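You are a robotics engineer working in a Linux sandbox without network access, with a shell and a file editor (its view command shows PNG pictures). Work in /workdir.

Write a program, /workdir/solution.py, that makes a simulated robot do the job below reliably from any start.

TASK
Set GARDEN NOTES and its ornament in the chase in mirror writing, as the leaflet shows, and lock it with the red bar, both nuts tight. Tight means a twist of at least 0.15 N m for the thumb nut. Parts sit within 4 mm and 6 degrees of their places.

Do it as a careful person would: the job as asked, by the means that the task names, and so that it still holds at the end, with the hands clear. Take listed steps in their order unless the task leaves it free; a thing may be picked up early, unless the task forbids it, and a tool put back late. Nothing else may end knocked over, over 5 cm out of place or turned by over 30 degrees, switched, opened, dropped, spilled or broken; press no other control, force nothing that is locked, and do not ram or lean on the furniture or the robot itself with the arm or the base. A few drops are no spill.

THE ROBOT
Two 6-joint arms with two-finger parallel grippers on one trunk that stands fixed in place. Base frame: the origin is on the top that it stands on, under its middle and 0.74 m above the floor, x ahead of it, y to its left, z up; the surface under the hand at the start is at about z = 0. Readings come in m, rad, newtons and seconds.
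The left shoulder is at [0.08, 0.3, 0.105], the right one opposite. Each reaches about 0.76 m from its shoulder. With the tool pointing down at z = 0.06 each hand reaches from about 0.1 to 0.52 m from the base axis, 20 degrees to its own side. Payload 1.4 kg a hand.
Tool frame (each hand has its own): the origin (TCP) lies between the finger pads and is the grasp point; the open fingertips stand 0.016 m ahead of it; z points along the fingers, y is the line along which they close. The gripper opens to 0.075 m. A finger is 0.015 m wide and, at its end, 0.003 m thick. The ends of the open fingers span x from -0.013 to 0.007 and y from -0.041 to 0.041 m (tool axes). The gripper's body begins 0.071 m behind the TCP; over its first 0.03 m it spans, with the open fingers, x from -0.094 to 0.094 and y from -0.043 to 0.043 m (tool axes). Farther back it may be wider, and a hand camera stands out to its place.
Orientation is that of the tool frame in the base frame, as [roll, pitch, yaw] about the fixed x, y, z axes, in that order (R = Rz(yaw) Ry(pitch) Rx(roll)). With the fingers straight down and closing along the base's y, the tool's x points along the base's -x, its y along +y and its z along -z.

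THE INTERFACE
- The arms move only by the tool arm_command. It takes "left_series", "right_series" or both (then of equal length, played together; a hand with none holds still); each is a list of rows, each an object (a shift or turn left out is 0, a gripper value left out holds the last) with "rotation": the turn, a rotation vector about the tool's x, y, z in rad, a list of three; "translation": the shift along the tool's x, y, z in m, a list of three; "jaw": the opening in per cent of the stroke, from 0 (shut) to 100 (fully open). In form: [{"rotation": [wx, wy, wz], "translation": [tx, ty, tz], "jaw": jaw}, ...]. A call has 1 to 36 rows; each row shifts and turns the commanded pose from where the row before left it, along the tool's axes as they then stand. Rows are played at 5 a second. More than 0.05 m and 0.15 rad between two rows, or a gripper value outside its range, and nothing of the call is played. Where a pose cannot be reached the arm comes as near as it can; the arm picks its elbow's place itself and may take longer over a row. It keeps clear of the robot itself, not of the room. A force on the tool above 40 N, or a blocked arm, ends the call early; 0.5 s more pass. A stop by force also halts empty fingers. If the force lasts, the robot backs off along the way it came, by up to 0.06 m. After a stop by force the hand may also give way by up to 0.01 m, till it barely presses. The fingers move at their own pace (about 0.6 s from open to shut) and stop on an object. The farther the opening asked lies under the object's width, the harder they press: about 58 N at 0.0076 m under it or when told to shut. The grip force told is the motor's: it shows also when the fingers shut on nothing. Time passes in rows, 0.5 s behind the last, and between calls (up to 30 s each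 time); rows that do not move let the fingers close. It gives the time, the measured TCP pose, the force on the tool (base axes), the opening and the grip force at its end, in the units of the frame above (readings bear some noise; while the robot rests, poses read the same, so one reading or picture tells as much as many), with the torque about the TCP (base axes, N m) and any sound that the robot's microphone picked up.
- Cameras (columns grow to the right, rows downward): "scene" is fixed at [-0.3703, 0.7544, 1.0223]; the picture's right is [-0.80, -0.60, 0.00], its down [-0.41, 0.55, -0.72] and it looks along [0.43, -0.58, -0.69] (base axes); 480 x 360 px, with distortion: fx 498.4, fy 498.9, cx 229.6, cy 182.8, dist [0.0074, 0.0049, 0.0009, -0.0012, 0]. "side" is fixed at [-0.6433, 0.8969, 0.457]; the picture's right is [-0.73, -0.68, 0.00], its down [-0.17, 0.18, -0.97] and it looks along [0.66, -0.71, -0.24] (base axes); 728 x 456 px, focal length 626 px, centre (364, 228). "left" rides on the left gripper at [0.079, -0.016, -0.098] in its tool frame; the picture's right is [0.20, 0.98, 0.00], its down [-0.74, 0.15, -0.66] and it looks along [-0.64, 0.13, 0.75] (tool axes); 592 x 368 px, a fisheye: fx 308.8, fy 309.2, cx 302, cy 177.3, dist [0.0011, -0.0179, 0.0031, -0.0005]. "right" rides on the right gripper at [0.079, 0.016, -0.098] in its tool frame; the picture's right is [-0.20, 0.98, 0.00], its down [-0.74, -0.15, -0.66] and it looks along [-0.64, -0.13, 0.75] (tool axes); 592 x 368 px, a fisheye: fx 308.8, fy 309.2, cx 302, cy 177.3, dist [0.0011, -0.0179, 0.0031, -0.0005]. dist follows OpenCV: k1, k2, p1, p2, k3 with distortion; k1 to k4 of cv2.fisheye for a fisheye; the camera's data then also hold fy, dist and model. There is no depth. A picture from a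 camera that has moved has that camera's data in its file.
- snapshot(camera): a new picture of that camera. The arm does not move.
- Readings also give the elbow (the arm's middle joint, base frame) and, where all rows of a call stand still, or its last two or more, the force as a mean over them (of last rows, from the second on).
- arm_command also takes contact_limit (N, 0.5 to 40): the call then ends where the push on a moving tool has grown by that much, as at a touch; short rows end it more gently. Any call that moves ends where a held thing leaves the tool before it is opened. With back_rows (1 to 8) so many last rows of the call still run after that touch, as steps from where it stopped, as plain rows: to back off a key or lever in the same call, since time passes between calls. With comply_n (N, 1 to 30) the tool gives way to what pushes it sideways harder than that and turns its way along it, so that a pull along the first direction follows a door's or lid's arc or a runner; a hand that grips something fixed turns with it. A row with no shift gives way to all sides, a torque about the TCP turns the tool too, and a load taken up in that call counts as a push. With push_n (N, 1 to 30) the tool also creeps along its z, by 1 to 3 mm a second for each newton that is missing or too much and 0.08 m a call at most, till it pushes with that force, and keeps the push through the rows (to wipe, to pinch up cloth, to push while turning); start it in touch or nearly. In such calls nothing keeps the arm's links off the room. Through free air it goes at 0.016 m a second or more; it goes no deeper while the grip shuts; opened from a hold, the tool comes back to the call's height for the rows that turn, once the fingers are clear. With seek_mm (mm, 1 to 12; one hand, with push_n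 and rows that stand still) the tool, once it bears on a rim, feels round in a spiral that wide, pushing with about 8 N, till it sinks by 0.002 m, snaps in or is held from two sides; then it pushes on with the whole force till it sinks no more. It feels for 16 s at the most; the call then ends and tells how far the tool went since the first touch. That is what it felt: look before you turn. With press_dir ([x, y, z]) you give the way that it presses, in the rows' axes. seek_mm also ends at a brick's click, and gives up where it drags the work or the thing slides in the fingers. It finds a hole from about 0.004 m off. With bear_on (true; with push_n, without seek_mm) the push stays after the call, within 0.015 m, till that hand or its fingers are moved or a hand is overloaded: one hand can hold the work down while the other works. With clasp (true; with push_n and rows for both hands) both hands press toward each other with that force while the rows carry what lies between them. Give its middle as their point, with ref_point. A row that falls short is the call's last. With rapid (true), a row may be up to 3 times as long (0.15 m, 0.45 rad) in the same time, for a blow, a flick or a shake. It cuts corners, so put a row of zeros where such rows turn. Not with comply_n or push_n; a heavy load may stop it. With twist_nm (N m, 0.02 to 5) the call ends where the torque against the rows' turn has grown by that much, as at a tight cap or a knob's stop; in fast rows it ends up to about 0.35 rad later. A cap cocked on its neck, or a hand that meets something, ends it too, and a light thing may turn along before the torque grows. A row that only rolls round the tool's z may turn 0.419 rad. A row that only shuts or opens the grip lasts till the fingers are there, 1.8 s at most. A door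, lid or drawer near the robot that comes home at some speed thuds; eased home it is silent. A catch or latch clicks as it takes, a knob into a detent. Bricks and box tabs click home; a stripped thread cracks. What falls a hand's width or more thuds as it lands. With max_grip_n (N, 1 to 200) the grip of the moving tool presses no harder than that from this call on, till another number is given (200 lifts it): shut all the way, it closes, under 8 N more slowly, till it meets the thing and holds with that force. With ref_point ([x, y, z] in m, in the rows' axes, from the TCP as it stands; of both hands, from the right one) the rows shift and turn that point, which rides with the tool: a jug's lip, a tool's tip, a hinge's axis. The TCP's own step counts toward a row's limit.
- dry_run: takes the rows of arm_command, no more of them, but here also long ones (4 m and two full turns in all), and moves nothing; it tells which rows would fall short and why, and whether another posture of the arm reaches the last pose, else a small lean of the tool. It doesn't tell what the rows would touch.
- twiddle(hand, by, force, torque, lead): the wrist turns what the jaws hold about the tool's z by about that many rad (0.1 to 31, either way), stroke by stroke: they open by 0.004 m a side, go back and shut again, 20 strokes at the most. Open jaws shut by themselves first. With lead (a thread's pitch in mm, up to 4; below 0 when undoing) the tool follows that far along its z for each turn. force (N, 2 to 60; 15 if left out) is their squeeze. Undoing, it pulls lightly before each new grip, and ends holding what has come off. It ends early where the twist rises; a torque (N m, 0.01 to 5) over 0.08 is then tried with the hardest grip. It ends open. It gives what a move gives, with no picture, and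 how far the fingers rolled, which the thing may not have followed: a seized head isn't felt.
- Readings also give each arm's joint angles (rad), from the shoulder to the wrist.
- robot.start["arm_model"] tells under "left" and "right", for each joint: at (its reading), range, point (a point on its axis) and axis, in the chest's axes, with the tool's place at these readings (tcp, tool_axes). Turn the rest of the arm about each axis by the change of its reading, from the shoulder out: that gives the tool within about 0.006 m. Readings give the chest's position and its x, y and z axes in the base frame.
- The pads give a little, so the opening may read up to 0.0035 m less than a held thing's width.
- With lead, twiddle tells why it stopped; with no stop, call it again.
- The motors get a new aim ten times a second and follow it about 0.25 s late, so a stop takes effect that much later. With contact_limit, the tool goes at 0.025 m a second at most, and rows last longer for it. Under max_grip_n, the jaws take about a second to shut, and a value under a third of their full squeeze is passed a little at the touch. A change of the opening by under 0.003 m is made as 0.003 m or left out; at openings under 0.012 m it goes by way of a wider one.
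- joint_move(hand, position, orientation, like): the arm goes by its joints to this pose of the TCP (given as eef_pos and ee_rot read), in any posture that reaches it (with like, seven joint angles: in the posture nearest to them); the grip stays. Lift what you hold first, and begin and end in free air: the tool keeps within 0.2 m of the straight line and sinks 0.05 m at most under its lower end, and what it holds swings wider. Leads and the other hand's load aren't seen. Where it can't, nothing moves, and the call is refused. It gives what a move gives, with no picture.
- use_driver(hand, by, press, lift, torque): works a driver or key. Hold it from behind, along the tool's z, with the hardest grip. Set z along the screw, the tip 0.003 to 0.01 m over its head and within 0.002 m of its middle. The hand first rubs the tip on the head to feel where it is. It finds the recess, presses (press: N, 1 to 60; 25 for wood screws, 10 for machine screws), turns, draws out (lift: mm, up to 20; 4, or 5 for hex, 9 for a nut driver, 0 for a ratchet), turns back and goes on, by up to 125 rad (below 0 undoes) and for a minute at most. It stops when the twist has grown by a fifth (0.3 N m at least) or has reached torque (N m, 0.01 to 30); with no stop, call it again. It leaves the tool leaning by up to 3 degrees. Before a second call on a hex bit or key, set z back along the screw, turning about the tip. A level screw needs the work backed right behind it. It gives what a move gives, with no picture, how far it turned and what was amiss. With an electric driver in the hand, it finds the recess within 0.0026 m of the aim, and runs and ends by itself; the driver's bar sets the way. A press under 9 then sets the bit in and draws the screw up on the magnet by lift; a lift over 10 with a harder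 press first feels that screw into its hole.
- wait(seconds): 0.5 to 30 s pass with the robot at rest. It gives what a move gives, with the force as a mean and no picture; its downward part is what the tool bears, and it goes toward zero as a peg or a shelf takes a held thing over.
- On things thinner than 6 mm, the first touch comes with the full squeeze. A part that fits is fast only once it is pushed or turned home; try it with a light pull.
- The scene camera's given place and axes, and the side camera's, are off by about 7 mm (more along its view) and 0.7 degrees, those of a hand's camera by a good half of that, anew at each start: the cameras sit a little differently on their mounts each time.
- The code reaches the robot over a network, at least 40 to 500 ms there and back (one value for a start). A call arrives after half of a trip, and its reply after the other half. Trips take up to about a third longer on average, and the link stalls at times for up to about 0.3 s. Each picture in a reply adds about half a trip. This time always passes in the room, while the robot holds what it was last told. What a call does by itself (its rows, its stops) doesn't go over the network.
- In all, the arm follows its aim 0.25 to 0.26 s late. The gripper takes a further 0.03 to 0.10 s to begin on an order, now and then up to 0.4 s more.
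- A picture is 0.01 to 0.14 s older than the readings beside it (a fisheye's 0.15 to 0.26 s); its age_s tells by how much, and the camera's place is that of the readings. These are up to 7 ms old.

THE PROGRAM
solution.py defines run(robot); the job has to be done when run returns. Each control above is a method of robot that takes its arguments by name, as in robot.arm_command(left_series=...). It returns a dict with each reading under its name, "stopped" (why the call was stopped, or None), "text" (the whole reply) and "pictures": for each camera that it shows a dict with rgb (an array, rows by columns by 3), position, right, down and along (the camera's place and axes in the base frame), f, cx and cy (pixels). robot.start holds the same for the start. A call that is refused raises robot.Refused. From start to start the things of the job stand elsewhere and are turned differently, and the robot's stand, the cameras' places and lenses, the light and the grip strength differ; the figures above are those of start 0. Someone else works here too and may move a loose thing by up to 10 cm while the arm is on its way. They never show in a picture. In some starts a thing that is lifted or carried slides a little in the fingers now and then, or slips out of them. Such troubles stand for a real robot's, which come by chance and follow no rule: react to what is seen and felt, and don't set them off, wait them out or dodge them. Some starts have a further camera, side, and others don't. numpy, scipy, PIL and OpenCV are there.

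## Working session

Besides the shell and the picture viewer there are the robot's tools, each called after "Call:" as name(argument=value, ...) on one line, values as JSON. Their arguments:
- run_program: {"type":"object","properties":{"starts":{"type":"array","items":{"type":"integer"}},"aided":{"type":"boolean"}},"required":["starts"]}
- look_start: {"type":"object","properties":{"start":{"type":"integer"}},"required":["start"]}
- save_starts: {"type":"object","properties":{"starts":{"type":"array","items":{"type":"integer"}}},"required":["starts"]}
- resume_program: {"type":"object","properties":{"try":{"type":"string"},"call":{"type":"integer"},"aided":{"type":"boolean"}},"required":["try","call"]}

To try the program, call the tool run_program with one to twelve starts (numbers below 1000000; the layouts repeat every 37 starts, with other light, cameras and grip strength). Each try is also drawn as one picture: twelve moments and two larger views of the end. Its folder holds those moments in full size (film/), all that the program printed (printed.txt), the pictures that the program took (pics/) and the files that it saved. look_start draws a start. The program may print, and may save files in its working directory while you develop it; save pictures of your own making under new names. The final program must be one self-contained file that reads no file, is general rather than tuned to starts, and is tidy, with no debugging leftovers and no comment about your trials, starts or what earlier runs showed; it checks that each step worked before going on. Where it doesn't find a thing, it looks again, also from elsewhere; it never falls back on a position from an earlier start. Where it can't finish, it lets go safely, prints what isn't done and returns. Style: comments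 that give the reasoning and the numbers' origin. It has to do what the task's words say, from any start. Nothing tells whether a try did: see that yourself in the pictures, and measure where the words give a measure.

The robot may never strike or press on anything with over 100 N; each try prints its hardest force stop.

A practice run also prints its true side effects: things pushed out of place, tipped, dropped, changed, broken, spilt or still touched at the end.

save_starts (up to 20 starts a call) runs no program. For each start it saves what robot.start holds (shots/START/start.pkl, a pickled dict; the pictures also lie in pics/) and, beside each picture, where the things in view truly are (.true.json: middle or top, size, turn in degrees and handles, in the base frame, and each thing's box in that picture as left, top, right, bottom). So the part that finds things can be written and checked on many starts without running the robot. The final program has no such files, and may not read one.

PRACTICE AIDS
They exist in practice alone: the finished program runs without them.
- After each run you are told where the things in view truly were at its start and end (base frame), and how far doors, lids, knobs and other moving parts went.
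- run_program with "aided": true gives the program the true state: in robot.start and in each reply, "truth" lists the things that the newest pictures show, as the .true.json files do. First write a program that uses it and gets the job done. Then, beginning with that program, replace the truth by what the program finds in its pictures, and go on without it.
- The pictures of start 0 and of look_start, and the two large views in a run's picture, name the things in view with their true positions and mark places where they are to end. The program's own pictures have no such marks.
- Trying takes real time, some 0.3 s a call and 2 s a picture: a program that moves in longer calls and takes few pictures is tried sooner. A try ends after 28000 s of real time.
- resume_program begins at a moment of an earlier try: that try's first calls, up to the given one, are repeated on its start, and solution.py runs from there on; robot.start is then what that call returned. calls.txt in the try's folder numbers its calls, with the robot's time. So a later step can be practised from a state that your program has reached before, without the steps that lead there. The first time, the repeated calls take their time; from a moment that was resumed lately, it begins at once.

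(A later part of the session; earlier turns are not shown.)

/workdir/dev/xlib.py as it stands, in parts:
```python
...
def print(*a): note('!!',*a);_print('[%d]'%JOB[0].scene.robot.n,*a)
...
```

Call:
run_program(starts=[268,270,272,275,276,277,278,279,280,281,282,283])

```text
start 268: the program ran to its end; ended at 1387 s after 571 calls; force stops 0; side effects: none; picture: runs/038_start268/film.png
truly, at the start (base frame, m): type chase middle [0.375, -0.03, 0.013], turned -90.0 degrees; spacing stick middle [0.364, 0.255, 0.007], turned 5.0 degrees; letter g block middle [0.269, -0.178, 0.012], turned 93.0 degrees; letter a block middle [0.317, 0.137, 0.012], turned 3.0 degrees; letter r block middle [0.253, -0.083, 0.012], turned 164.0 degrees; letter d block middle [0.262, 0.164, 0.012], turned 70.0 degrees; letter e block middle [0.196, 0.13, 0.012], turned 23.0 degrees; letter n block middle [0.36, -0.315, 0.012], turned -168.0 degrees; spacing stick middle [0.353, 0.351, 0.007], turned -19.0 degrees; letter n block middle [0.455, 0.191, 0.012], turned 27.0 degrees; letter o block middle [0.336, -0.23, 0.012], turned -112.0 degrees; letter t block middle [0.391, 0.201, 0.012], turned 19.0 degrees; letter e block middle [0.154, -0.104, 0.012], turned -5.0 degrees; letter s block middle [0.166, -0.189, 0.012], turned 149.0 degrees; leaf block middle [0.202, 0.218, 0.012], turned -81.0 degrees; spacing stick middle [0.342, -0.383, 0.007], turned -173.0 degrees
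truly, at the end (base frame, m): type chase middle [0.375, -0.03, 0.013], turned -90.0 degrees; spacing stick middle [0.384, -0.029, 0.014], turned -90.0 degrees; letter g block middle [0.412, -0.095, 0.019], turned -90.0 degrees; letter a block middle [0.412, -0.066, 0.019], turned -90.0 degrees; letter r block middle [0.412, -0.039, 0.019], turned -90.0 degrees; letter d block middle [0.412, -0.014, 0.019], turned -90.0 degrees; letter e block middle [0.412, 0.009, 0.019], turned -90.0 degrees; letter n block middle [0.357, -0.094, 0.019], turned -90.0 degrees; spacing stick middle [0.329, -0.03, 0.014], turned -90.0 degrees; letter n block middle [0.412, 0.035, 0.019], turned -90.0 degrees; letter o block middle [0.357, -0.062, 0.019], turned -90.0 degrees; letter t block middle [0.357, -0.036, 0.019], turned -90.0 degrees; letter e block middle [0.357, -0.015, 0.019], turned -90.0 degrees; letter s block middle [0.357, 0.006, 0.019], turned -90.0 degrees; leaf block middle [0.357, 0.034, 0.019], turned -90.0 degrees; spacing stick middle [0.439, -0.03, 0.014], turned 90.0 degrees
[571] The forme is set and locked.

start 270: the program ran to its end; ended at 1531 s after 643 calls; force stops 0; side effects: none; picture: runs/038_start270/film.png
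truly, at the start (base frame, m): type chase middle [0.37, -0.034, 0.013], turned -91.0 degrees; spacing stick middle [0.311, 0.255, 0.007], turned 178.0 degrees; letter g block middle [0.123, -0.001, 0.012], turned -163.0 degrees; letter a block middle [0.485, 0.134, 0.012], turned 87.0 degrees; letter r block middle [0.257, -0.277, 0.012], turned -27.0 degrees; letter d block middle [0.428, 0.143, 0.012], turned -52.0 degrees; letter e block middle [0.499, 0.071, 0.012], turned 74.0 degrees; letter n block middle [0.371, -0.381, 0.012], turned 1.0 degrees; spacing stick middle [0.498, 0.319, 0.007], turned 179.0 degrees; letter n block middle [0.318, 0.1, 0.012], turned -38.0 degrees; letter o block middle [0.38, -0.238, 0.012], turned 176.0 degrees; letter t block middle [0.355, 0.17, 0.012], turned -33.0 degrees; letter e block middle [0.519, -0.29, 0.012], turned 94.0 degrees; letter s block middle [0.259, -0.199, 0.012], turned -29.0 degrees; leaf block middle [0.191, 0.162, 0.012], turned 59.0 degrees; spacing stick middle [0.271, -0.333, 0.007], turned 4.0 degrees
truly, at the end (base frame, m): type chase middle [0.37, -0.034, 0.013], turned -91.0 degrees; spacing stick middle [0.38, -0.033, 0.014], turned 89.0 degrees; letter g block middle [0.406, -0.1, 0.019], turned -91.0 degrees; letter a block middle [0.406, -0.071, 0.019], turned -91.0 degrees; letter r block middle [0.407, -0.044, 0.019], turned -91.0 degrees; letter d block middle [0.408, -0.018, 0.019], turned -91.0 degrees; letter e block middle [0.353, -0.019, 0.019], turned -91.0 degrees; letter n block middle [0.351, -0.097, 0.019], turned -91.0 degrees; spacing stick middle [0.325, -0.033, 0.014], turned 89.0 degrees; letter n block middle [0.409, 0.03, 0.019], turned -91.0 degrees; letter o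 block middle [0.352, -0.066, 0.019], turned -91.0 degrees; letter t block middle [0.352, -0.04, 0.019], turned -91.0 degrees; letter e block middle [0.408, 0.004, 0.019], turned -91.0 degrees; letter s block middle [0.353, 0.002, 0.019], turned -91.0 degrees; leaf block middle [0.354, 0.03, 0.019], turned -91.0 degrees; spacing stick middle [0.435, -0.035, 0.014], turned 89.0 degrees
[643] The forme is set and locked.

start 272: the program ran to its end; ended at 1440 s after 611 calls; force stops 0; side effects: none; picture: runs/038_start272/film.png
truly, at the start (base frame, m): type chase middle [0.356, -0.033, 0.013], turned -90.0 degrees; spacing stick middle [0.234, 0.354, 0.007], turned -121.0 degrees; letter g block middle [0.488, -0.05, 0.012], turned 174.0 degrees; letter a block middle [0.433, 0.125, 0.012], turned 32.0 degrees; letter r block middle [0.219, -0.387, 0.012], turned 71.0 degrees; letter d block middle [0.421, 0.225, 0.012], turned -28.0 degrees; letter e block middle [0.4, 0.31, 0.012], turned -101.0 degrees; letter n block middle [0.394, -0.262, 0.012], turned -94.0 degrees; spacing stick middle [0.15, 0.037, 0.007], turned -92.0 degrees; letter n block middle [0.255, 0.18, 0.012], turned 25.0 degrees; letter o block middle [0.291, 0.113, 0.012], turned 49.0 degrees; letter t block middle [0.444, -0.169, 0.012], turned 172.0 degrees; letter e block middle [0.195, -0.029, 0.012], turned -21.0 degrees; letter s block middle [0.127, -0.134, 0.012], turned -146.0 degrees; leaf block middle [0.379, -0.199, 0.012], turned 137.0 degrees; spacing stick middle [0.393, -0.337, 0.007], turned -3.0 degrees
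truly, at the end (base frame, m): type chase middle [0.356, -0.033, 0.013], turned -90.0 degrees; spacing stick middle [0.311, -0.034, 0.014], turned 90.0 degrees; letter g block middle [0.394, -0.099, 0.019], turned -90.0 degrees; letter a block middle [0.394, -0.07, 0.019], turned -90.0 degrees; letter r block middle [0.393, -0.042, 0.019], turned -90.0 degrees; letter d block middle [0.393, -0.017, 0.019], turned -90.0 degrees; letter e block middle [0.338, -0.019, 0.019], turned -90.0 degrees; letter n block middle [0.339, -0.097, 0.019], turned 90.0 degrees; spacing stick middle [0.366, -0.033, 0.014], turned -90.0 degrees; letter n block middle [0.393, 0.032, 0.019], turned -90.0 degrees; letter o block middle [0.339, -0.066, 0.019], turned -90.0 degrees; letter t block middle [0.338, -0.04, 0.019], turned -90.0 degrees; letter e block middle [0.393, 0.006, 0.019], turned -90.0 degrees; letter s block middle [0.338, 0.002, 0.019], turned -90.0 degrees; leaf block middle [0.338, 0.03, 0.019], turned -90.0 degrees; spacing stick middle [0.421, -0.033, 0.014], turned 90.0 degrees
[43] stick: the stick does not lie as it seemed to
[299] E: the E has slipped
[611] The forme is set and locked.

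start 275: the program ran to its end; ended at 1461 s after 597 calls; force stops 0; side effects: none; picture: runs/038_start275/film.png
truly, at the start (base frame, m): type chase middle [0.375, -0.438, 0.013], turned -100.0 degrees; spacing stick middle [0.447, -0.159, 0.007], turned 3.0 degrees; letter g block middle [0.155, -0.266, 0.012], turned -90.0 degrees; letter a block middle [0.485, -0.278, 0.012], turned -168.0 degrees; letter r block middle [0.121, -0.447, 0.012], turned 33.0 degrees; letter d block middle [0.323, -0.149, 0.012], turned -178.0 degrees; letter e block middle [0.207, -0.21, 0.012], turned 118.0 degrees; letter n block middle [0.256, -0.693, 0.012], turned 158.0 degrees; spacing stick middle [0.193, -0.043, 0.007], turned 159.0 degrees; letter n block middle [0.308, -0.018, 0.012], turned 162.0 degrees; letter o block middle [0.347, -0.607, 0.012], turned -164.0 degrees; letter t block middle [0.405, -0.29, 0.012], turned -156.0 degrees; letter e block middle [0.312, -0.265, 0.012], turned 131.0 degrees; letter s block middle [0.479, -0.618, 0.012], turned -170.0 degrees; leaf block middle [0.215, -0.402, 0.012], turned 19.0 degrees; spacing stick middle [0.435, -0.707, 0.007], turned 20.0 degrees
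truly, at the end (base frame, m): type chase middle [0.375, -0.438, 0.013], turned -100.0 degrees; spacing stick middle [0.385, -0.439, 0.014], turned 80.0 degrees; letter g block middle [0.4, -0.509, 0.019], turned -100.0 degrees; letter a block middle [0.405, -0.48, 0.019], turned -100.0 degrees; letter r block middle [0.41, -0.453, 0.019], turned -100.0 degrees; letter d block middle [0.414, -0.429, 0.019], turned -100.0 degrees; letter e block middle [0.419, -0.406, 0.019], turned -100.0 degrees; letter n block middle [0.423, -0.38, 0.019], turned -100.0 degrees; spacing stick middle [0.439, -0.45, 0.014], turned -100.0 degrees; letter n block middle [0.346, -0.497, 0.019], turned -100.0 degrees; letter o block middle [0.352, -0.467, 0.019], turned 80.0 degrees; letter t block middle [0.356, -0.441, 0.019], turned -100.0 degrees; letter e block middle [0.36, -0.42, 0.019], turned -100.0 degrees; letter s block middle [0.364, -0.4, 0.019], turned -100.0 degrees; leaf block middle [0.369, -0.372, 0.019], turned -100.0 degrees; spacing stick middle [0.33, -0.43, 0.014], turned -100.0 degrees
[597] The forme is set and locked.

start 276: the program ran to its end; ended at 1669 s after 719 calls; force stops 0; side effects: none; picture: runs/038_start276/film.png
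truly, at the start (base frame, m): type chase middle [0.375, -0.03, 0.013], turned -90.0 degrees; spacing stick middle [0.446, 0.251, 0.007], turned 33.0 degrees; letter g block middle [0.491, -0.06, 0.012], turned -80.0 degrees; letter a block middle [0.472, 0.124, 0.012], turned -172.0 degrees; letter r block middle [0.308, -0.241, 0.012], turned -156.0 degrees; letter d block middle [0.247, -0.178, 0.012], turned 110.0 degrees; letter e block middle [0.314, 0.3, 0.012], turned -67.0 degrees; letter n block middle [0.313, -0.169, 0.012], turned 126.0 degrees; spacing stick middle [0.186, 0.198, 0.007], turned -37.0 degrees; letter n block middle [0.145, -0.097, 0.012], turned -74.0 degrees; letter o block middle [0.246, -0.31, 0.012], turned -92.0 degrees; letter t block middle [0.329, 0.215, 0.012], turned -20.0 degrees; letter e block middle [0.476, -0.295, 0.012], turned -88.0 degrees; letter s block middle [0.497, -0.204, 0.012], turned 106.0 degrees; leaf block middle [0.421, -0.184, 0.012], turned -10.0 degrees; spacing stick middle [0.353, -0.365, 0.007], turned -54.0 degrees
truly, at the end (base frame, m): type chase middle [0.375, -0.03, 0.013], turned -90.0 degrees; spacing stick middle [0.44, -0.029, 0.014], turned 90.0 degrees; letter g block middle [0.412, -0.095, 0.019], turned -90.0 degrees; letter a block middle [0.412, -0.066, 0.019], turned -90.0 degrees; letter r block middle [0.412, -0.039, 0.019], turned -90.0 degrees; letter d block middle [0.412, -0.014, 0.019], turned -90.0 degrees; letter e block middle [0.412, 0.009, 0.019], turned -90.0 degrees; letter n block middle [0.357, -0.094, 0.019], turned -90.0 degrees; spacing stick middle [0.329, -0.03, 0.014], turned 90.0 degrees; letter n block middle [0.412, 0.035, 0.019], turned -90.0 degrees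; letter o block middle [0.357, -0.063, 0.019], turned -90.0 degrees; letter t block middle [0.357, -0.037, 0.019], turned -90.0 degrees; letter e block middle [0.357, -0.015, 0.019], turned -90.0 degrees; letter s block middle [0.357, 0.005, 0.019], turned -90.0 degrees; leaf block middle [0.357, 0.034, 0.019], turned -90.0 degrees; spacing stick middle [0.384, -0.03, 0.014], turned 90.0 degrees
[60] stick: the stick does not lie between the walls
[297] leaf: the leaf does not lie as it seemed to
[520] bar: the bar has slipped
[719] The forme is set and locked.

start 277: the program ran to its end; ended at 1685 s after 746 calls; force stops 0; side effects: none; picture: runs/038_start277/film.png
truly, at the start (base frame, m): type chase middle [0.373, -0.046, 0.013], turned 78.0 degrees; spacing stick middle [0.341, 0.245, 0.007], turned 5.0 degrees; letter g block middle [0.418, -0.208, 0.012], turned 77.0 degrees; letter a block middle [0.379, 0.112, 0.012], turned 87.0 degrees; letter r block middle [0.285, -0.247, 0.012], turned 50.0 degrees; letter d block middle [0.122, -0.068, 0.012], turned -147.0 degrees; letter e block middle [0.122, 0.135, 0.012], turned 179.0 degrees; letter n block middle [0.358, -0.311, 0.012], turned 84.0 degrees; spacing stick middle [0.395, 0.332, 0.007], turned -2.0 degrees; letter n block middle [0.158, 0.25, 0.012], turned 68.0 degrees; letter o block middle [0.348, -0.391, 0.012], turned -165.0 degrees; letter t block middle [0.507, 0.258, 0.012], turned -146.0 degrees; letter e block middle [0.103, -0.124, 0.012], turned -85.0 degrees; letter s block middle [0.224, -0.187, 0.012], turned 7.0 degrees; leaf block middle [0.239, 0.171, 0.012], turned -166.0 degrees; spacing stick middle [0.135, -0.265, 0.007], turned -92.0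 degrees
truly, at the end (base frame, m): type chase middle [0.373, -0.046, 0.013], turned 78.0 degrees; spacing stick middle [0.309, -0.033, 0.014], turned -102.0 degrees; letter g block middle [0.35, 0.025, 0.019], turned 78.0 degrees; letter a block middle [0.344, -0.003, 0.019], turned 78.0 degrees; letter r block middle [0.338, -0.03, 0.019], turned 78.0 degrees; letter d block middle [0.333, -0.054, 0.019], turned 78.0 degrees; letter e block middle [0.328, -0.077, 0.019], turned 78.0 degrees; letter n block middle [0.322, -0.102, 0.019], turned 78.0 degrees; spacing stick middle [0.363, -0.045, 0.014], turned -102.0 degrees; letter n block middle [0.403, 0.011, 0.019], turned 78.0 degrees; letter o block middle [0.397, -0.018, 0.019], turned -102.0 degrees; letter t block middle [0.391, -0.044, 0.019], turned 78.0 degrees; letter e block middle [0.387, -0.065, 0.019], turned 78.0 degrees; letter s block middle [0.382, -0.085, 0.019], turned 78.0 degrees; leaf block middle [0.376, -0.112, 0.019], turned 78.0 degrees; spacing stick middle [0.417, -0.056, 0.014], turned -102.0 degrees
[746] The forme is set and locked.

start 278: the program ran to its end; ended at 1552 s after 650 calls; force stops 0; side effects: none; picture: runs/038_start278/film.png
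truly, at the start (base frame, m): type chase middle [0.375, -0.13, 0.013], turned -90.0 degrees; spacing stick middle [0.5, 0.165, 0.007], turned -21.0 degrees; letter g block middle [0.438, -0.308, 0.012], turned 65.0 degrees; letter a block middle [0.208, -0.121, 0.012], turned -41.0 degrees; letter r block middle [0.498, -0.108, 0.012], turned 170.0 degrees; letter d block middle [0.481, 0.053, 0.012], turned 164.0 degrees; letter e block middle [0.34, 0.047, 0.012], turned 53.0 degrees; letter n block middle [0.231, -0.206, 0.012], turned 93.0 degrees; spacing stick middle [0.227, 0.206, 0.007], turned -163.0 degrees; letter n block middle [0.27, 0.108, 0.012], turned 59.0 degrees; letter o block middle [0.187, -0.059, 0.012], turned -146.0 degrees; letter t block middle [0.389, 0.042, 0.012], turned -175.0 degrees; letter e block middle [0.256, 0.007, 0.012], turned 101.0 degrees; letter s block middle [0.203, -0.411, 0.012], turned 76.0 degrees; leaf block middle [0.352, -0.329, 0.012], turned 72.0 degrees; spacing stick middle [0.272, -0.327, 0.007], turned -76.0 degrees
truly, at the end (base frame, m): type chase middle [0.375, -0.13, 0.013], turned -90.0 degrees; spacing stick middle [0.384, -0.13, 0.014], turned -90.0 degrees; letter g block middle [0.412, -0.195, 0.019], turned -90.0 degrees; letter a block middle [0.412, -0.166, 0.019], turned -90.0 degrees; letter r block middle [0.412, -0.139, 0.019], turned -90.0 degrees; letter d block middle [0.412, -0.114, 0.019], turned -90.0 degrees; letter e block middle [0.412, -0.091, 0.019], turned -90.0 degrees; letter n block middle [0.412, -0.065, 0.019], turned 90.0 degrees; spacing stick middle [0.329, -0.13, 0.014], turned 90.0 degrees; letter n block middle [0.357, -0.193, 0.019], turned 90.0 degrees;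 letter o block middle [0.357, -0.163, 0.019], turned -90.0 degrees; letter t block middle [0.357, -0.137, 0.019], turned -90.0 degrees; letter e block middle [0.357, -0.115, 0.019], turned -90.0 degrees; letter s block middle [0.357, -0.094, 0.019], turned -90.0 degrees; leaf block middle [0.357, -0.066, 0.019], turned -90.0 degrees; spacing stick middle [0.439, -0.13, 0.014], turned 90.0 degrees
[41] stick: the stick does not lie as it seemed to
[99] E: the E does not lie as it seemed to
[309] S: the S lies 3 mm off its place
[650] The forme is set and locked.

start 279: the program ran to its end; ended at 1664 s after 647 calls; force stops 0; side effects: none; picture: runs/038_start279/film.png
truly, at the start (base frame, m): type chase middle [0.393, -0.141, 0.013], turned -87.0 degrees; spacing stick middle [0.338, 0.157, 0.007], turned 3.0 degrees; letter g block middle [0.201, -0.161, 0.012], turned -149.0 degrees; letter a block middle [0.293, 0.265, 0.012], turned 76.0 degrees; letter r block middle [0.412, -0.295, 0.012], turned 54.0 degrees; letter d block middle [0.388, 0.037, 0.012], turned 59.0 degrees; letter e block middle [0.22, -0.071, 0.012], turned -109.0 degrees; letter n block middle [0.473, -0.342, 0.012], turned 155.0 degrees; spacing stick middle [0.387, 0.208, 0.007], turned 0.0 degrees; letter n block middle [0.309, 0.025, 0.012], turned -51.0 degrees; letter o block middle [0.319, -0.282, 0.012], turned -85.0 degrees; letter t block middle [0.452, 0.088, 0.012], turned -32.0 degrees; letter e block middle [0.123, -0.096, 0.012], turned -116.0 degrees; letter s block middle [0.327, -0.345, 0.012], turned -125.0 degrees; leaf block middle [0.47, 0.011, 0.012], turned -49.0 degrees; spacing stick middle [0.21, -0.316, 0.007], turned -139.0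 degrees
truly, at the end (base frame, m): type chase middle [0.393, -0.141, 0.013], turned -87.0 degrees; spacing stick middle [0.348, -0.144, 0.014], turned 93.0 degrees; letter g block middle [0.433, -0.205, 0.019], turned -87.0 degrees; letter a block middle [0.432, -0.176, 0.019], turned -87.0 degrees; letter r block middle [0.431, -0.148, 0.019], turned -87.0 degrees; letter d block middle [0.43, -0.123, 0.019], turned -87.0 degrees; letter e block middle [0.429, -0.1, 0.019], turned -87.0 degrees; letter n block middle [0.378, -0.205, 0.019], turned 93.0 degrees; spacing stick middle [0.403, -0.141, 0.014], turned -87.0 degrees; letter n block middle [0.427, -0.074, 0.019], turned -87.0 degrees; letter o block middle [0.377, -0.174, 0.019], turned 93.0 degrees; letter t block middle [0.376, -0.148, 0.019], turned -87.0 degrees; letter e block middle [0.375, -0.127, 0.019], turned -87.0 degrees; letter s block middle [0.374, -0.106, 0.019], turned -87.0 degrees; leaf block middle [0.372, -0.078, 0.019], turned -87.0 degrees; spacing stick middle [0.458, -0.138, 0.014], turned -87.0 degrees
[94] N: the N does not lie as it seemed to
[647] The forme is set and locked.

start 280: the program ran to its end; ended at 1452 s after 594 calls; force stops 0; side effects: none; picture: runs/038_start280/film.png
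truly, at the start (base frame, m): type chase middle [0.43, -0.01, 0.013], turned -89.0 degrees; spacing stick middle [0.399, 0.169, 0.007], turned -3.0 degrees; letter g block middle [0.433, -0.285, 0.012], turned -60.0 degrees; letter a block middle [0.183, -0.09, 0.012], turned 176.0 degrees; letter r block middle [0.497, -0.276, 0.012], turned 126.0 degrees; letter d block middle [0.513, 0.25, 0.012], turned 0.0 degrees; letter e block middle [0.426, 0.33, 0.012], turned -68.0 degrees; letter n block middle [0.303, -0.125, 0.012], turned -45.0 degrees; spacing stick middle [0.362, 0.237, 0.007], turned 177.0 degrees; letter n block middle [0.26, 0.301, 0.012], turned -90.0 degrees; letter o block middle [0.563, -0.369, 0.012], turned 161.0 degrees; letter t block middle [0.208, 0.25, 0.012], turned -115.0 degrees; letter e block middle [0.157, -0.179, 0.012], turned -22.0 degrees; letter s block middle [0.356, -0.209, 0.012], turned -2.0 degrees; leaf block middle [0.274, 0.058, 0.012], turned -58.0 degrees; spacing stick middle [0.25, -0.306, 0.007], turned 40.0 degrees
truly, at the end (base frame, m): type chase middle [0.43, -0.01, 0.013], turned -89.0 degrees; spacing stick middle [0.44, -0.009, 0.014], turned -89.0 degrees; letter g block middle [0.468, -0.075, 0.019], turned -89.0 degrees; letter a block middle [0.468, -0.046, 0.019], turned -89.0 degrees; letter r block middle [0.468, -0.018, 0.019], turned -89.0 degrees; letter d block middle [0.468, 0.007, 0.019], turned -89.0 degrees; letter e block middle [0.413, 0.005, 0.019], turned -89.0 degrees; letter n block middle [0.413, -0.074, 0.019], turned 91.0 degrees; spacing stick middle [0.385, -0.009, 0.014], turned 91.0 degrees; letter n block middle [0.467, 0.056, 0.019], turned 91.0 degrees; letter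 o block middle [0.413, -0.043, 0.019], turned -89.0 degrees; letter t block middle [0.413, -0.017, 0.019], turned -89.0 degrees; letter e block middle [0.467, 0.03, 0.019], turned -89.0 degrees; letter s block middle [0.412, 0.026, 0.019], turned -89.0 degrees; leaf block middle [0.412, 0.054, 0.019], turned -89.0 degrees; spacing stick middle [0.495, -0.009, 0.014], turned -89.0 degrees
[594] The forme is set and locked.

start 281: the program ran to its end; ended at 1615 s after 641 calls; force stops 0; side effects: none; picture: runs/038_start281/film.png
truly, at the start (base frame, m): type chase middle [0.363, -0.242, 0.013], turned -84.0 degrees; spacing stick middle [0.353, 0.057, 0.007], turned 10.0 degrees; letter g block middle [0.218, -0.29, 0.012], turned 168.0 degrees; letter a block middle [0.288, -0.034, 0.012], turned -107.0 degrees; letter r block middle [0.487, -0.464, 0.012], turned -170.0 degrees; letter d block middle [0.437, -0.047, 0.012], turned -118.0 degrees; letter e block middle [0.49, -0.036, 0.012], turned 167.0 degrees; letter n block middle [0.491, -0.395, 0.012], turned -157.0 degrees; spacing stick middle [0.36, 0.11, 0.007], turned 0.0 degrees; letter n block middle [0.266, 0.171, 0.012], turned 172.0 degrees; letter o block middle [0.38, -0.524, 0.012], turned -71.0 degrees; letter t block middle [0.346, -0.026, 0.012], turned -86.0 degrees; letter e block middle [0.219, -0.373, 0.012], turned 24.0 degrees; letter s block middle [0.442, -0.588, 0.012], turned -26.0 degrees; leaf block middle [0.347, -0.098, 0.012], turned -158.0 degrees; spacing stick middle [0.144, -0.469, 0.007], turned -70.0 degrees
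truly, at the end (base frame, m): type chase middle [0.363, -0.241, 0.013], turned -85.0 degrees; spacing stick middle [0.373, -0.241, 0.014], turned 95.0 degrees; letter g block middle [0.406, -0.303, 0.019], turned -85.0 degrees; letter a block middle [0.404, -0.274, 0.019], turned -85.0 degrees; letter r block middle [0.401, -0.247, 0.019], turned -85.0 degrees; letter d block middle [0.399, -0.222, 0.019], turned -85.0 degrees; letter e block middle [0.344, -0.228, 0.019], turned -85.0 degrees; letter n block middle [0.395, -0.173, 0.019], turned -85.0 degrees; spacing stick middle [0.318, -0.246, 0.014], turned -85.0 degrees; letter n block middle [0.351, -0.306, 0.019], turned 95.0 degrees; letter o block middle [0.349, -0.276, 0.019], turned -85.0 degrees; letter t block middle [0.346, -0.25, 0.019], turned -85.0 degrees; letter e block middle [0.397, -0.199, 0.019], turned -85.0 degrees; letter s block middle [0.342, -0.208, 0.019], turned -85.0 degrees; leaf block middle [0.34, -0.18, 0.019], turned -85.0 degrees; spacing stick middle [0.428, -0.235, 0.014], turned -85.0 degrees
[337] O: the O has slipped
[641] The forme is set and locked.

start 282: the program ran to its end; ended at 1458 s after 596 calls; force stops 0; side effects: none; picture: runs/038_start282/film.png
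truly, at the start (base frame, m): type chase middle [0.307, -0.103, 0.013], turned 0.0 degrees; spacing stick middle [0.162, 0.14, 0.007], turned 169.0 degrees; letter g block middle [0.538, -0.3, 0.012], turned 143.0 degrees; letter a block middle [0.375, 0.23, 0.012], turned 60.0 degrees; letter r block middle [0.376, -0.358, 0.012], turned 123.0 degrees; letter d block middle [0.183, 0.054, 0.012], turned 155.0 degrees; letter e block middle [0.365, 0.127, 0.012], turned 104.0 degrees; letter n block middle [0.398, -0.267, 0.012], turned 71.0 degrees; spacing stick middle [0.224, 0.347, 0.007], turned -22.0 degrees; letter n block middle [0.347, 0.071, 0.012], turned 165.0 degrees; letter o block middle [0.456, -0.102, 0.012], turned 64.0 degrees; letter t block middle [0.555, 0.345, 0.012], turned 69.0 degrees; letter e block middle [0.461, 0.037, 0.012], turned -57.0 degrees; letter s block middle [0.339, -0.253, 0.012], turned -36.0 degrees; leaf block middle [0.455, 0.235, 0.012], turned -163.0 degrees; spacing stick middle [0.196, -0.255, 0.007], turned 6.0 degrees
truly, at the end (base frame, m): type chase middle [0.307, -0.102, 0.013], turned 0.0 degrees; spacing stick middle [0.307, -0.038, 0.014], turned 0.0 degrees; letter g block middle [0.373, -0.065, 0.019], turned 0.0 degrees; letter a block middle [0.344, -0.065, 0.019], turned 0.0 degrees; letter r block middle [0.316, -0.065, 0.019], turned 0.0 degrees; letter d block middle [0.291, -0.065, 0.019], turned 0.0 degrees; letter e block middle [0.268, -0.065, 0.019], turned 0.0 degrees; letter n block middle [0.37, -0.12, 0.019], turned 0.0 degrees; spacing stick middle [0.307, -0.093, 0.014], turned -180.0 degrees; letter n block middle [0.242, -0.065, 0.019], turned 0.0 degrees; letter o block middle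 [0.34, -0.12, 0.019], turned 0.0 degrees; letter t block middle [0.314, -0.12, 0.019], turned 0.0 degrees; letter e block middle [0.292, -0.12, 0.019], turned 0.0 degrees; letter s block middle [0.272, -0.12, 0.019], turned 0.0 degrees; leaf block middle [0.244, -0.12, 0.019], turned 0.0 degrees; spacing stick middle [0.306, -0.148, 0.014], turned 0.0 degrees
[596] The forme is set and locked.

start 283: the program ran to its end; ended at 1547 s after 640 calls; force stops 0; side effects: none; picture: runs/038_start283/film.png
truly, at the start (base frame, m): type chase middle [0.375, -0.08, 0.013], turned -90.0 degrees; spacing stick middle [0.256, 0.155, 0.007], turned 78.0 degrees; letter g block middle [0.136, -0.045, 0.012], turned 151.0 degrees; letter a block middle [0.486, 0.076, 0.012], turned -149.0 degrees; letter r block middle [0.221, -0.252, 0.012], turned -103.0 degrees; letter d block middle [0.495, -0.047, 0.012], turned 32.0 degrees; letter e block middle [0.486, 0.132, 0.012], turned 73.0 degrees; letter n block middle [0.151, -0.121, 0.012], turned -141.0 degrees; spacing stick middle [0.368, 0.159, 0.007], turned 82.0 degrees; letter n block middle [0.159, 0.089, 0.012], turned 74.0 degrees; letter o block middle [0.268, -0.328, 0.012], turned -81.0 degrees; letter t block middle [0.536, 0.188, 0.012], turned -26.0 degrees; letter e block middle [0.335, -0.261, 0.012], turned -41.0 degrees; letter s block middle [0.164, -0.341, 0.012], turned -54.0 degrees; leaf block middle [0.405, 0.278, 0.012], turned 19.0 degrees; spacing stick middle [0.387, -0.311, 0.007], turned 87.0 degrees
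truly, at the end (base frame, m): type chase middle [0.375, -0.08, 0.013], turned -90.0 degrees; spacing stick middle [0.329, -0.081, 0.014], turned 90.0 degrees; letter g block middle [0.412, -0.146, 0.019], turned -90.0 degrees; letter a block middle [0.412, -0.117, 0.019], turned -90.0 degrees; letter r block middle [0.412, -0.089, 0.019], turned -90.0 degrees; letter d block middle [0.412, -0.064, 0.019], turned -90.0 degrees; letter e block middle [0.357, -0.065, 0.019], turned -90.0 degrees; letter n block middle [0.357, -0.143, 0.019], turned -90.0 degrees; spacing stick middle [0.384, -0.081, 0.014], turned 90.0 degrees; letter n block middle [0.412, -0.015, 0.019], turned 90.0 degrees; letter o block middle [0.357, -0.113, 0.019], turned 90.0 degrees; letter t block middle [0.357, -0.087, 0.019], turned -90.0 degrees; letter e block middle [0.412, -0.041, 0.019], turned -90.0 degrees; letter s block middle [0.357, -0.045, 0.019], turned -90.0 degrees; leaf block middle [0.357, -0.017, 0.019], turned -90.0 degrees; spacing stick middle [0.439, -0.081, 0.014], turned 90.0 degrees
[169] R: the R does not lie as it seemed to
[561] nut: the nut has slipped
[640] The forme is set and locked.
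```

```bash
cd /workdir && cp -r src keep/src038 && cat dev/ends.py | head -40; python dev/ends.py 038 2>&1 | tail -5
```

```text
# ends.py prefix: top view of the chase from each run's last look
exec(open('/workdir/dev/S.py').read())
ims=[]
for d in sorted(glob.glob(f'/workdir/runs/{sys.argv[1]}*')):
    best=None;rs=list(recs(os.path.basename(d)));r=rs[-1];sc,a=state(r);v=view_of(r,sc,a);ch=sc.of_kind('chase')[0]
    g=np.linspace(-.105,.105,330);P=apply(inverse(v.camera)@ch.pose,np.stack([*np.meshgrid(g,-g),np.full((330,330),.024)],-1))
    im=np.ascontiguousarray(View.pick(r['pic']['rgb'],v.project(P)));cv2.putText(im,d[-8:],(4,14),0,.5,(255,255,0),1,cv2.LINE_AA);ims.append(im)
sheet(ims,5)
```

View /tmp/m1.png

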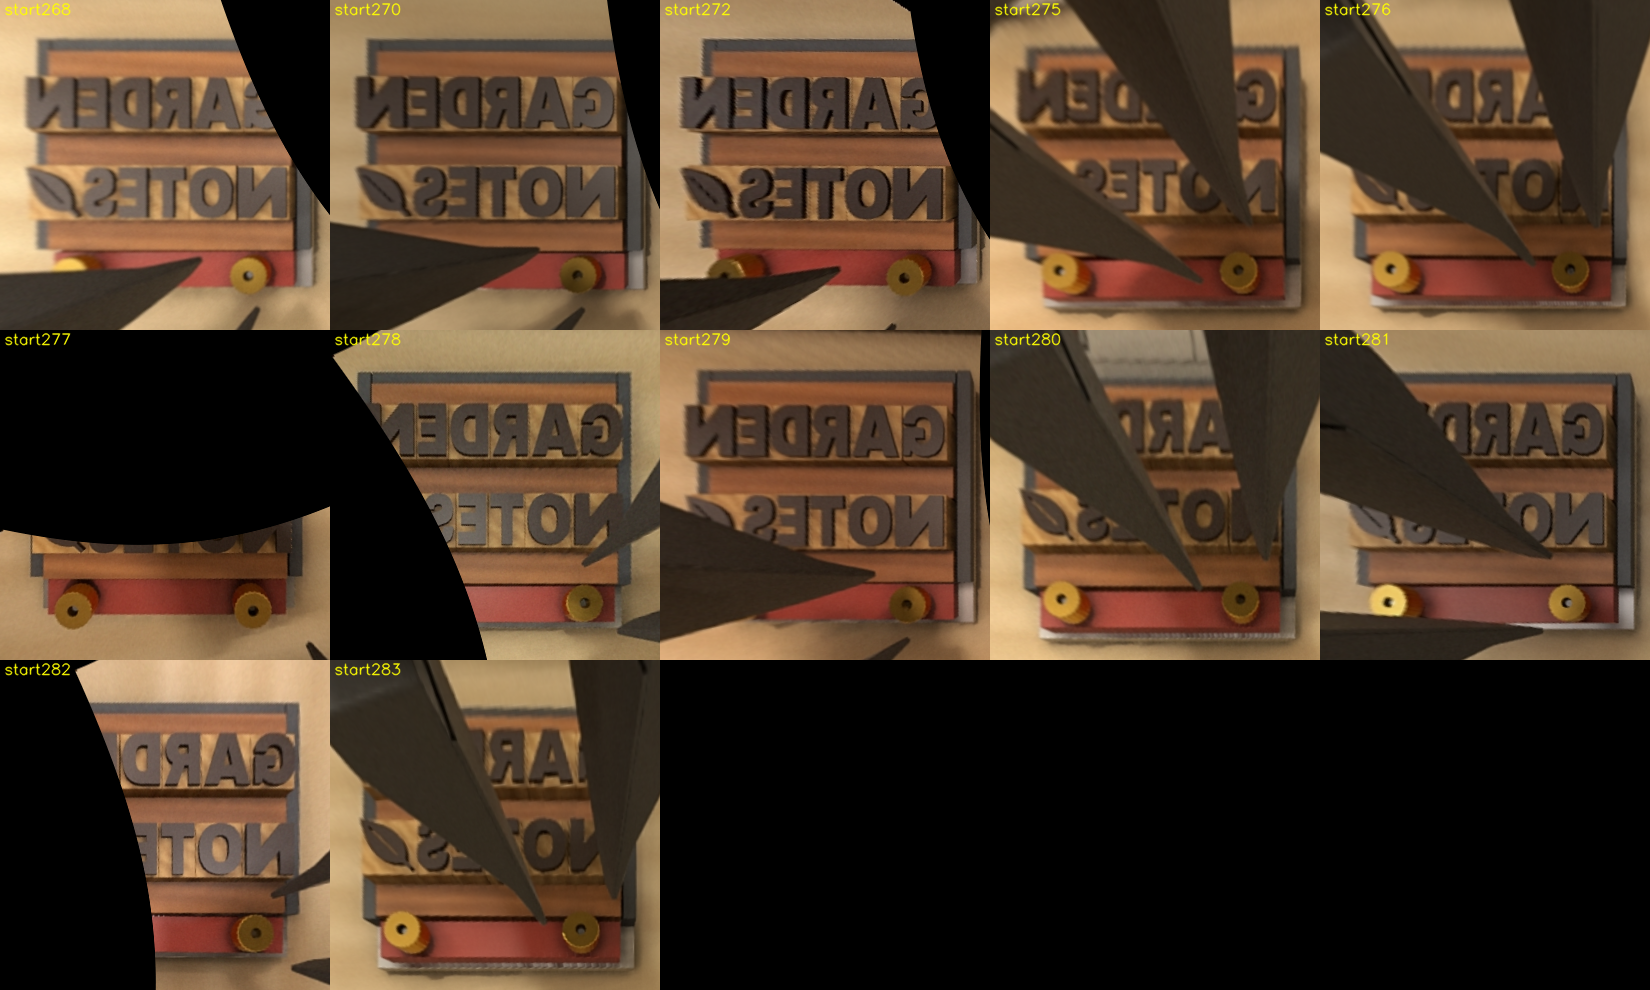

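```bash
cd /workdir && python - <<'EOF'
from PIL import Image
import glob
im=Image.open('runs/038_start276/film.png');print(im.size)
EOF
ls runs/038_start276/film | head -20; grep -n "" runs/038_start276/log.txt | sed -n 38,72p | cut -c1-190; grep -h "DONE.*nut" runs/038_start*/log.txt | cut -c1-100
```

```text
(1280, 1000)
00_0s.png
01_65s.png
02_104s.png
03_171s.png
04_274s.png
05_384s.png
06_594s.png
07_777s.png
08_957s.png
09_1185s.png
10_1397s.png
11_1669s.png
38:36 92 l travel.aims_for.reset_aim joint_move  lag [0 0 0 0 0 0] F [0 0 0] M0.01 w0.0 
39:37 96 l take.take.travel   lag [ -9  11  -4 -13 -13 -16] F [-2  0  0] M-0.05 w33.0 
40:38 98 l take.take.shake   lag [ 1  2 -8 -1 -3  0] F [0 0 0] M0.01 w33.0 
41:39 LOOK l take.take.confirm 19    
42:40 101 l take.settle.shake   lag [  2   2 -11   1  -2   2] F [3 0 0] M0.03 w33.0 
43:41 104 l take.settle.shake   lag [ 2  5 -3 -1 -2  3] F [1 0 0] M0.03 w33.0 
44:42 106 l take.lower.descend   lag [ 0 11 -8 -6 -4  5] F [0 0 1] M0.00 w33.0 
45:43 109 l take.settle.shake   lag [ 0  0 -4  0 -1  2] F [-1  0  1] M0.00 w33.0 
46:44 110 l fetch.take.take   lag [ 0  0 -4  0 -1  2] F [0 0 0] M-0.04 w19.7 
47:45 112 l take.take.rise   lag [-6 -4 -9 13 -1  0] F [ 0  0 -1] M0.02 w19.7 
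48:46 117 l bring.carry.travel  H[-2.5 -5.7 37.4  0.5  0.2  0.8] lag [ -2  14 -25  17  10  10] F [-5  2 -1] M0.05 w19.7 
49:47 LOOK l bring.carry.follow 19 chase:81/0.90 stick*:57/0.94 held[-0.5  0.  -0.7 -0.1  0.  -0.1]  
50:48 120 l hover.settle.shake  H[ 2.5 -7.2 32.4  0.1 -4.5 -0.2] lag [ 1  1 -4 -4  5 -5] F [-2  1 -1] M-0.01 w19.7 
51:49 LOOK l lay_stick.hover.follow 19 chase:105/0.91 stick*:55/0.93 held[-0.6 -0.  -0.8 -0.2 -0.  -0. ]  
52:50 123 l hover.settle.shake  H[ 2.8 -4.2 34.8  0.4 -5.   0.2] lag [-3  2  1  0  5 -1] F [0 0 1] M-0.03 w19.7 
53:51 125 l hover.settle.shake  H[ 2.7 -8.7 30.4 -0.3 -4.7 -0. ] lag [  0   2 -12   2   3  -2] F [ 0  0 -1] M-0.02 w19.7 
54:52 127 l hover.settle.shake  H[ 2.4 -9.  30.7 -0.3 -4.7 -0. ] lag [  0   4 -18   3   3  -2] F [ 1 -1  0] M0.03 w19.7 
55:53 129 l hover.settle.shake  H[ 3.7 -7.3 32.3 -0.1 -4.9  0. ] lag [ 0  1 -9  1  4 -1] F [-1  1 -1] M-0.05 w19.7 
56:54 131 l lay_stick.lower.descend  H[ 3.4 -5.9 11.4 -0.  -4.9  0.1] lag [ -2   1  10 -21   4  -1] F [0 0 1] M-0.01 w19.7 
57:55 134 l set_stick.lay_stick.shake  H[-2.7 -8.  10.  -0.2 -5.1 -0.1] lag [ 2  0 -3 -3 -1  1] F [-1  2 -2] M-0.02 w19.7 
58:56 137 l work.set_stick.lay_stick  H[ 0.1 -5.2  6.1  0.5 -1.6 -0.3] lag [ -2  14 -18  23 -15  -4] F [0 0 1] M-0.01 w19.7 
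59:57 138 l work.set_stick.lay_stick  H[ 1.1 -6.   4.7  0.4 -1.4 -0.2] lag [ -4  19 -23  18 -15  -5] F [-2  2  3] M0.00 w19.7 
60:58 140 l lay_stick.release.let_go  T[-5.5 -5.8 27.4] lag [ -4  21 -22  19 -17  -5] F [0 1 0] M-0.01 w24.6 
61:59 142 l release.let_go.rise  T[-4.9 -3.  61.7] lag [-2 -2 -6 10  3  0] F [ 1 -1 -1] M-0.03 w24.6 
62:60 LOOK l set_stick.lay_stick.release 19 chase:137/0.85   
63:!! stick: the stick does not lie between the walls
64:61 144 l work.free_hand.rise  T[-3.3 -2.2 66.3] lag [  0   8 -25  20   3  -1] F [ 4 -2  0] M0.00 w24.6 
65:===== 0 stick call 61 t 144 real 241 moves 109 pics 23 n 16 cpu 32
66:TAKE stick right 2 8 L cost 15.1 [438.6 -40.8] spot[280. 100.]
67:62 152 l take.travel.park   lag [  3  -2  -4  14  -8 -11] F [0 0 1] M-0.03 w24.6 
68:63 152 r travel.aims_for.reset_aim joint_move  lag [0 0 0 2 0 0] F [0 0 0] M0.00 w0.0 
69:64 157 r take.take.travel  T[ 5.  -9.3 65.6] lag [  2   5  10  -7   9 -13] F [-3 -3 -1] M-0.02 w33.0 
70:65 159 r take.take.shake  T[  5.6 -11.3  58.2] lag [-2  1 -1 -6  5 -5] F [2 3 0] M-0.04 w33.0 
71:66 LOOK r take.take.confirm 19 A:24/0.39 nut:12/0.54 stick:18/0.39 chase:113/0.32   
72:67 162 r take.lower.descend  T[ 6.3 -8.  24.6] lag [  2  -9  22 -23   0 -13] F [1 1 1] M-0.01 w33.0 
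DONE 16 nut [-0.2 -0.2 -0.1  0.  -0.   0. ] 40/0.82
DONE 17 nut [ 0.4 -0.2 -0.3  0.  -0.  -0. ] 40/0.87
DONE 16 nut [-0.1 -0.3 -0.3  0.  -0.   0. ] 30/0.78
DONE 17 nut [ 0.2 -0.1 -0.4  0.   0.   0. ] 40/0.82
DONE 16 nut [ 0.3 -0.7 -0.1  0.   0.   0. ] 34/0.89
DONE 17 nut [ 0.  -0.   0.2  0.  -0.   0. ] 40/0.92
DONE 16 nut [-0.  -0.4 -0.2  0.  -0.   0. ] 33/0.87
DONE 17 nut [ 0.4 -0.9  0.6  0.   0.   0. ] 31/0.83
DONE 16 nut [ 0.3 -0.4  0.6  0.  -0.   0. ] 33/0.80
DONE 17 nut [ 0.3 -0.1  0.1  0.  -0.   0. ] 30/0.81
DONE 16 nut [-0.1 -0.8  0.  -0.  -0.   0. ] 33/0.86
DONE 17 nut [-0.1 -0.8 -0.2  0.   0.   0. ] 40/0.88
DONE 16 nut [ 0.2 -0.6  0.1  0.  -0.   0. ] 33/0.94
DONE 17 nut [ 0.2 -0.4 -0.3  0.   0.   0. ] 40/0.84
DONE 16 nut [ 0.  -0.7 -0.6  0.  -0.   0. ] 30/0.80
DONE 17 nut [ 0.3 -0.3  0.2  0.  -0.   0. ] 40/0.88
DONE 16 nut [ 0.1 -0.5 -0.4  0.  -0.   0. ] 32/0.82
DONE 17 nut [ 0.2 -0.4 -0.3  0.  -0.  -0. ] 30/0.81
DONE 16 nut [ 0.3 -0.4 -0.4  0.  -0.   0. ] 36/0.90
DONE 17 nut [-0.  -0.5 -0.2  0.  -0.   0. ] 36/0.85
DONE 16 nut [-0.1 -0.5 -0.3  0.  -0.   0. ] 40/0.88
DONE 17 nut [-0.2 -0.5  0.2 -0.  -0.   0. ] 40/0.86
DONE 16 nut [ 0.1 -0.   0.2  0.   0.   0. ] 40/0.83
DONE 17 nut [ 0.1 -0.3 -0.2  0.   0.   0. ] 30/0.79
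```

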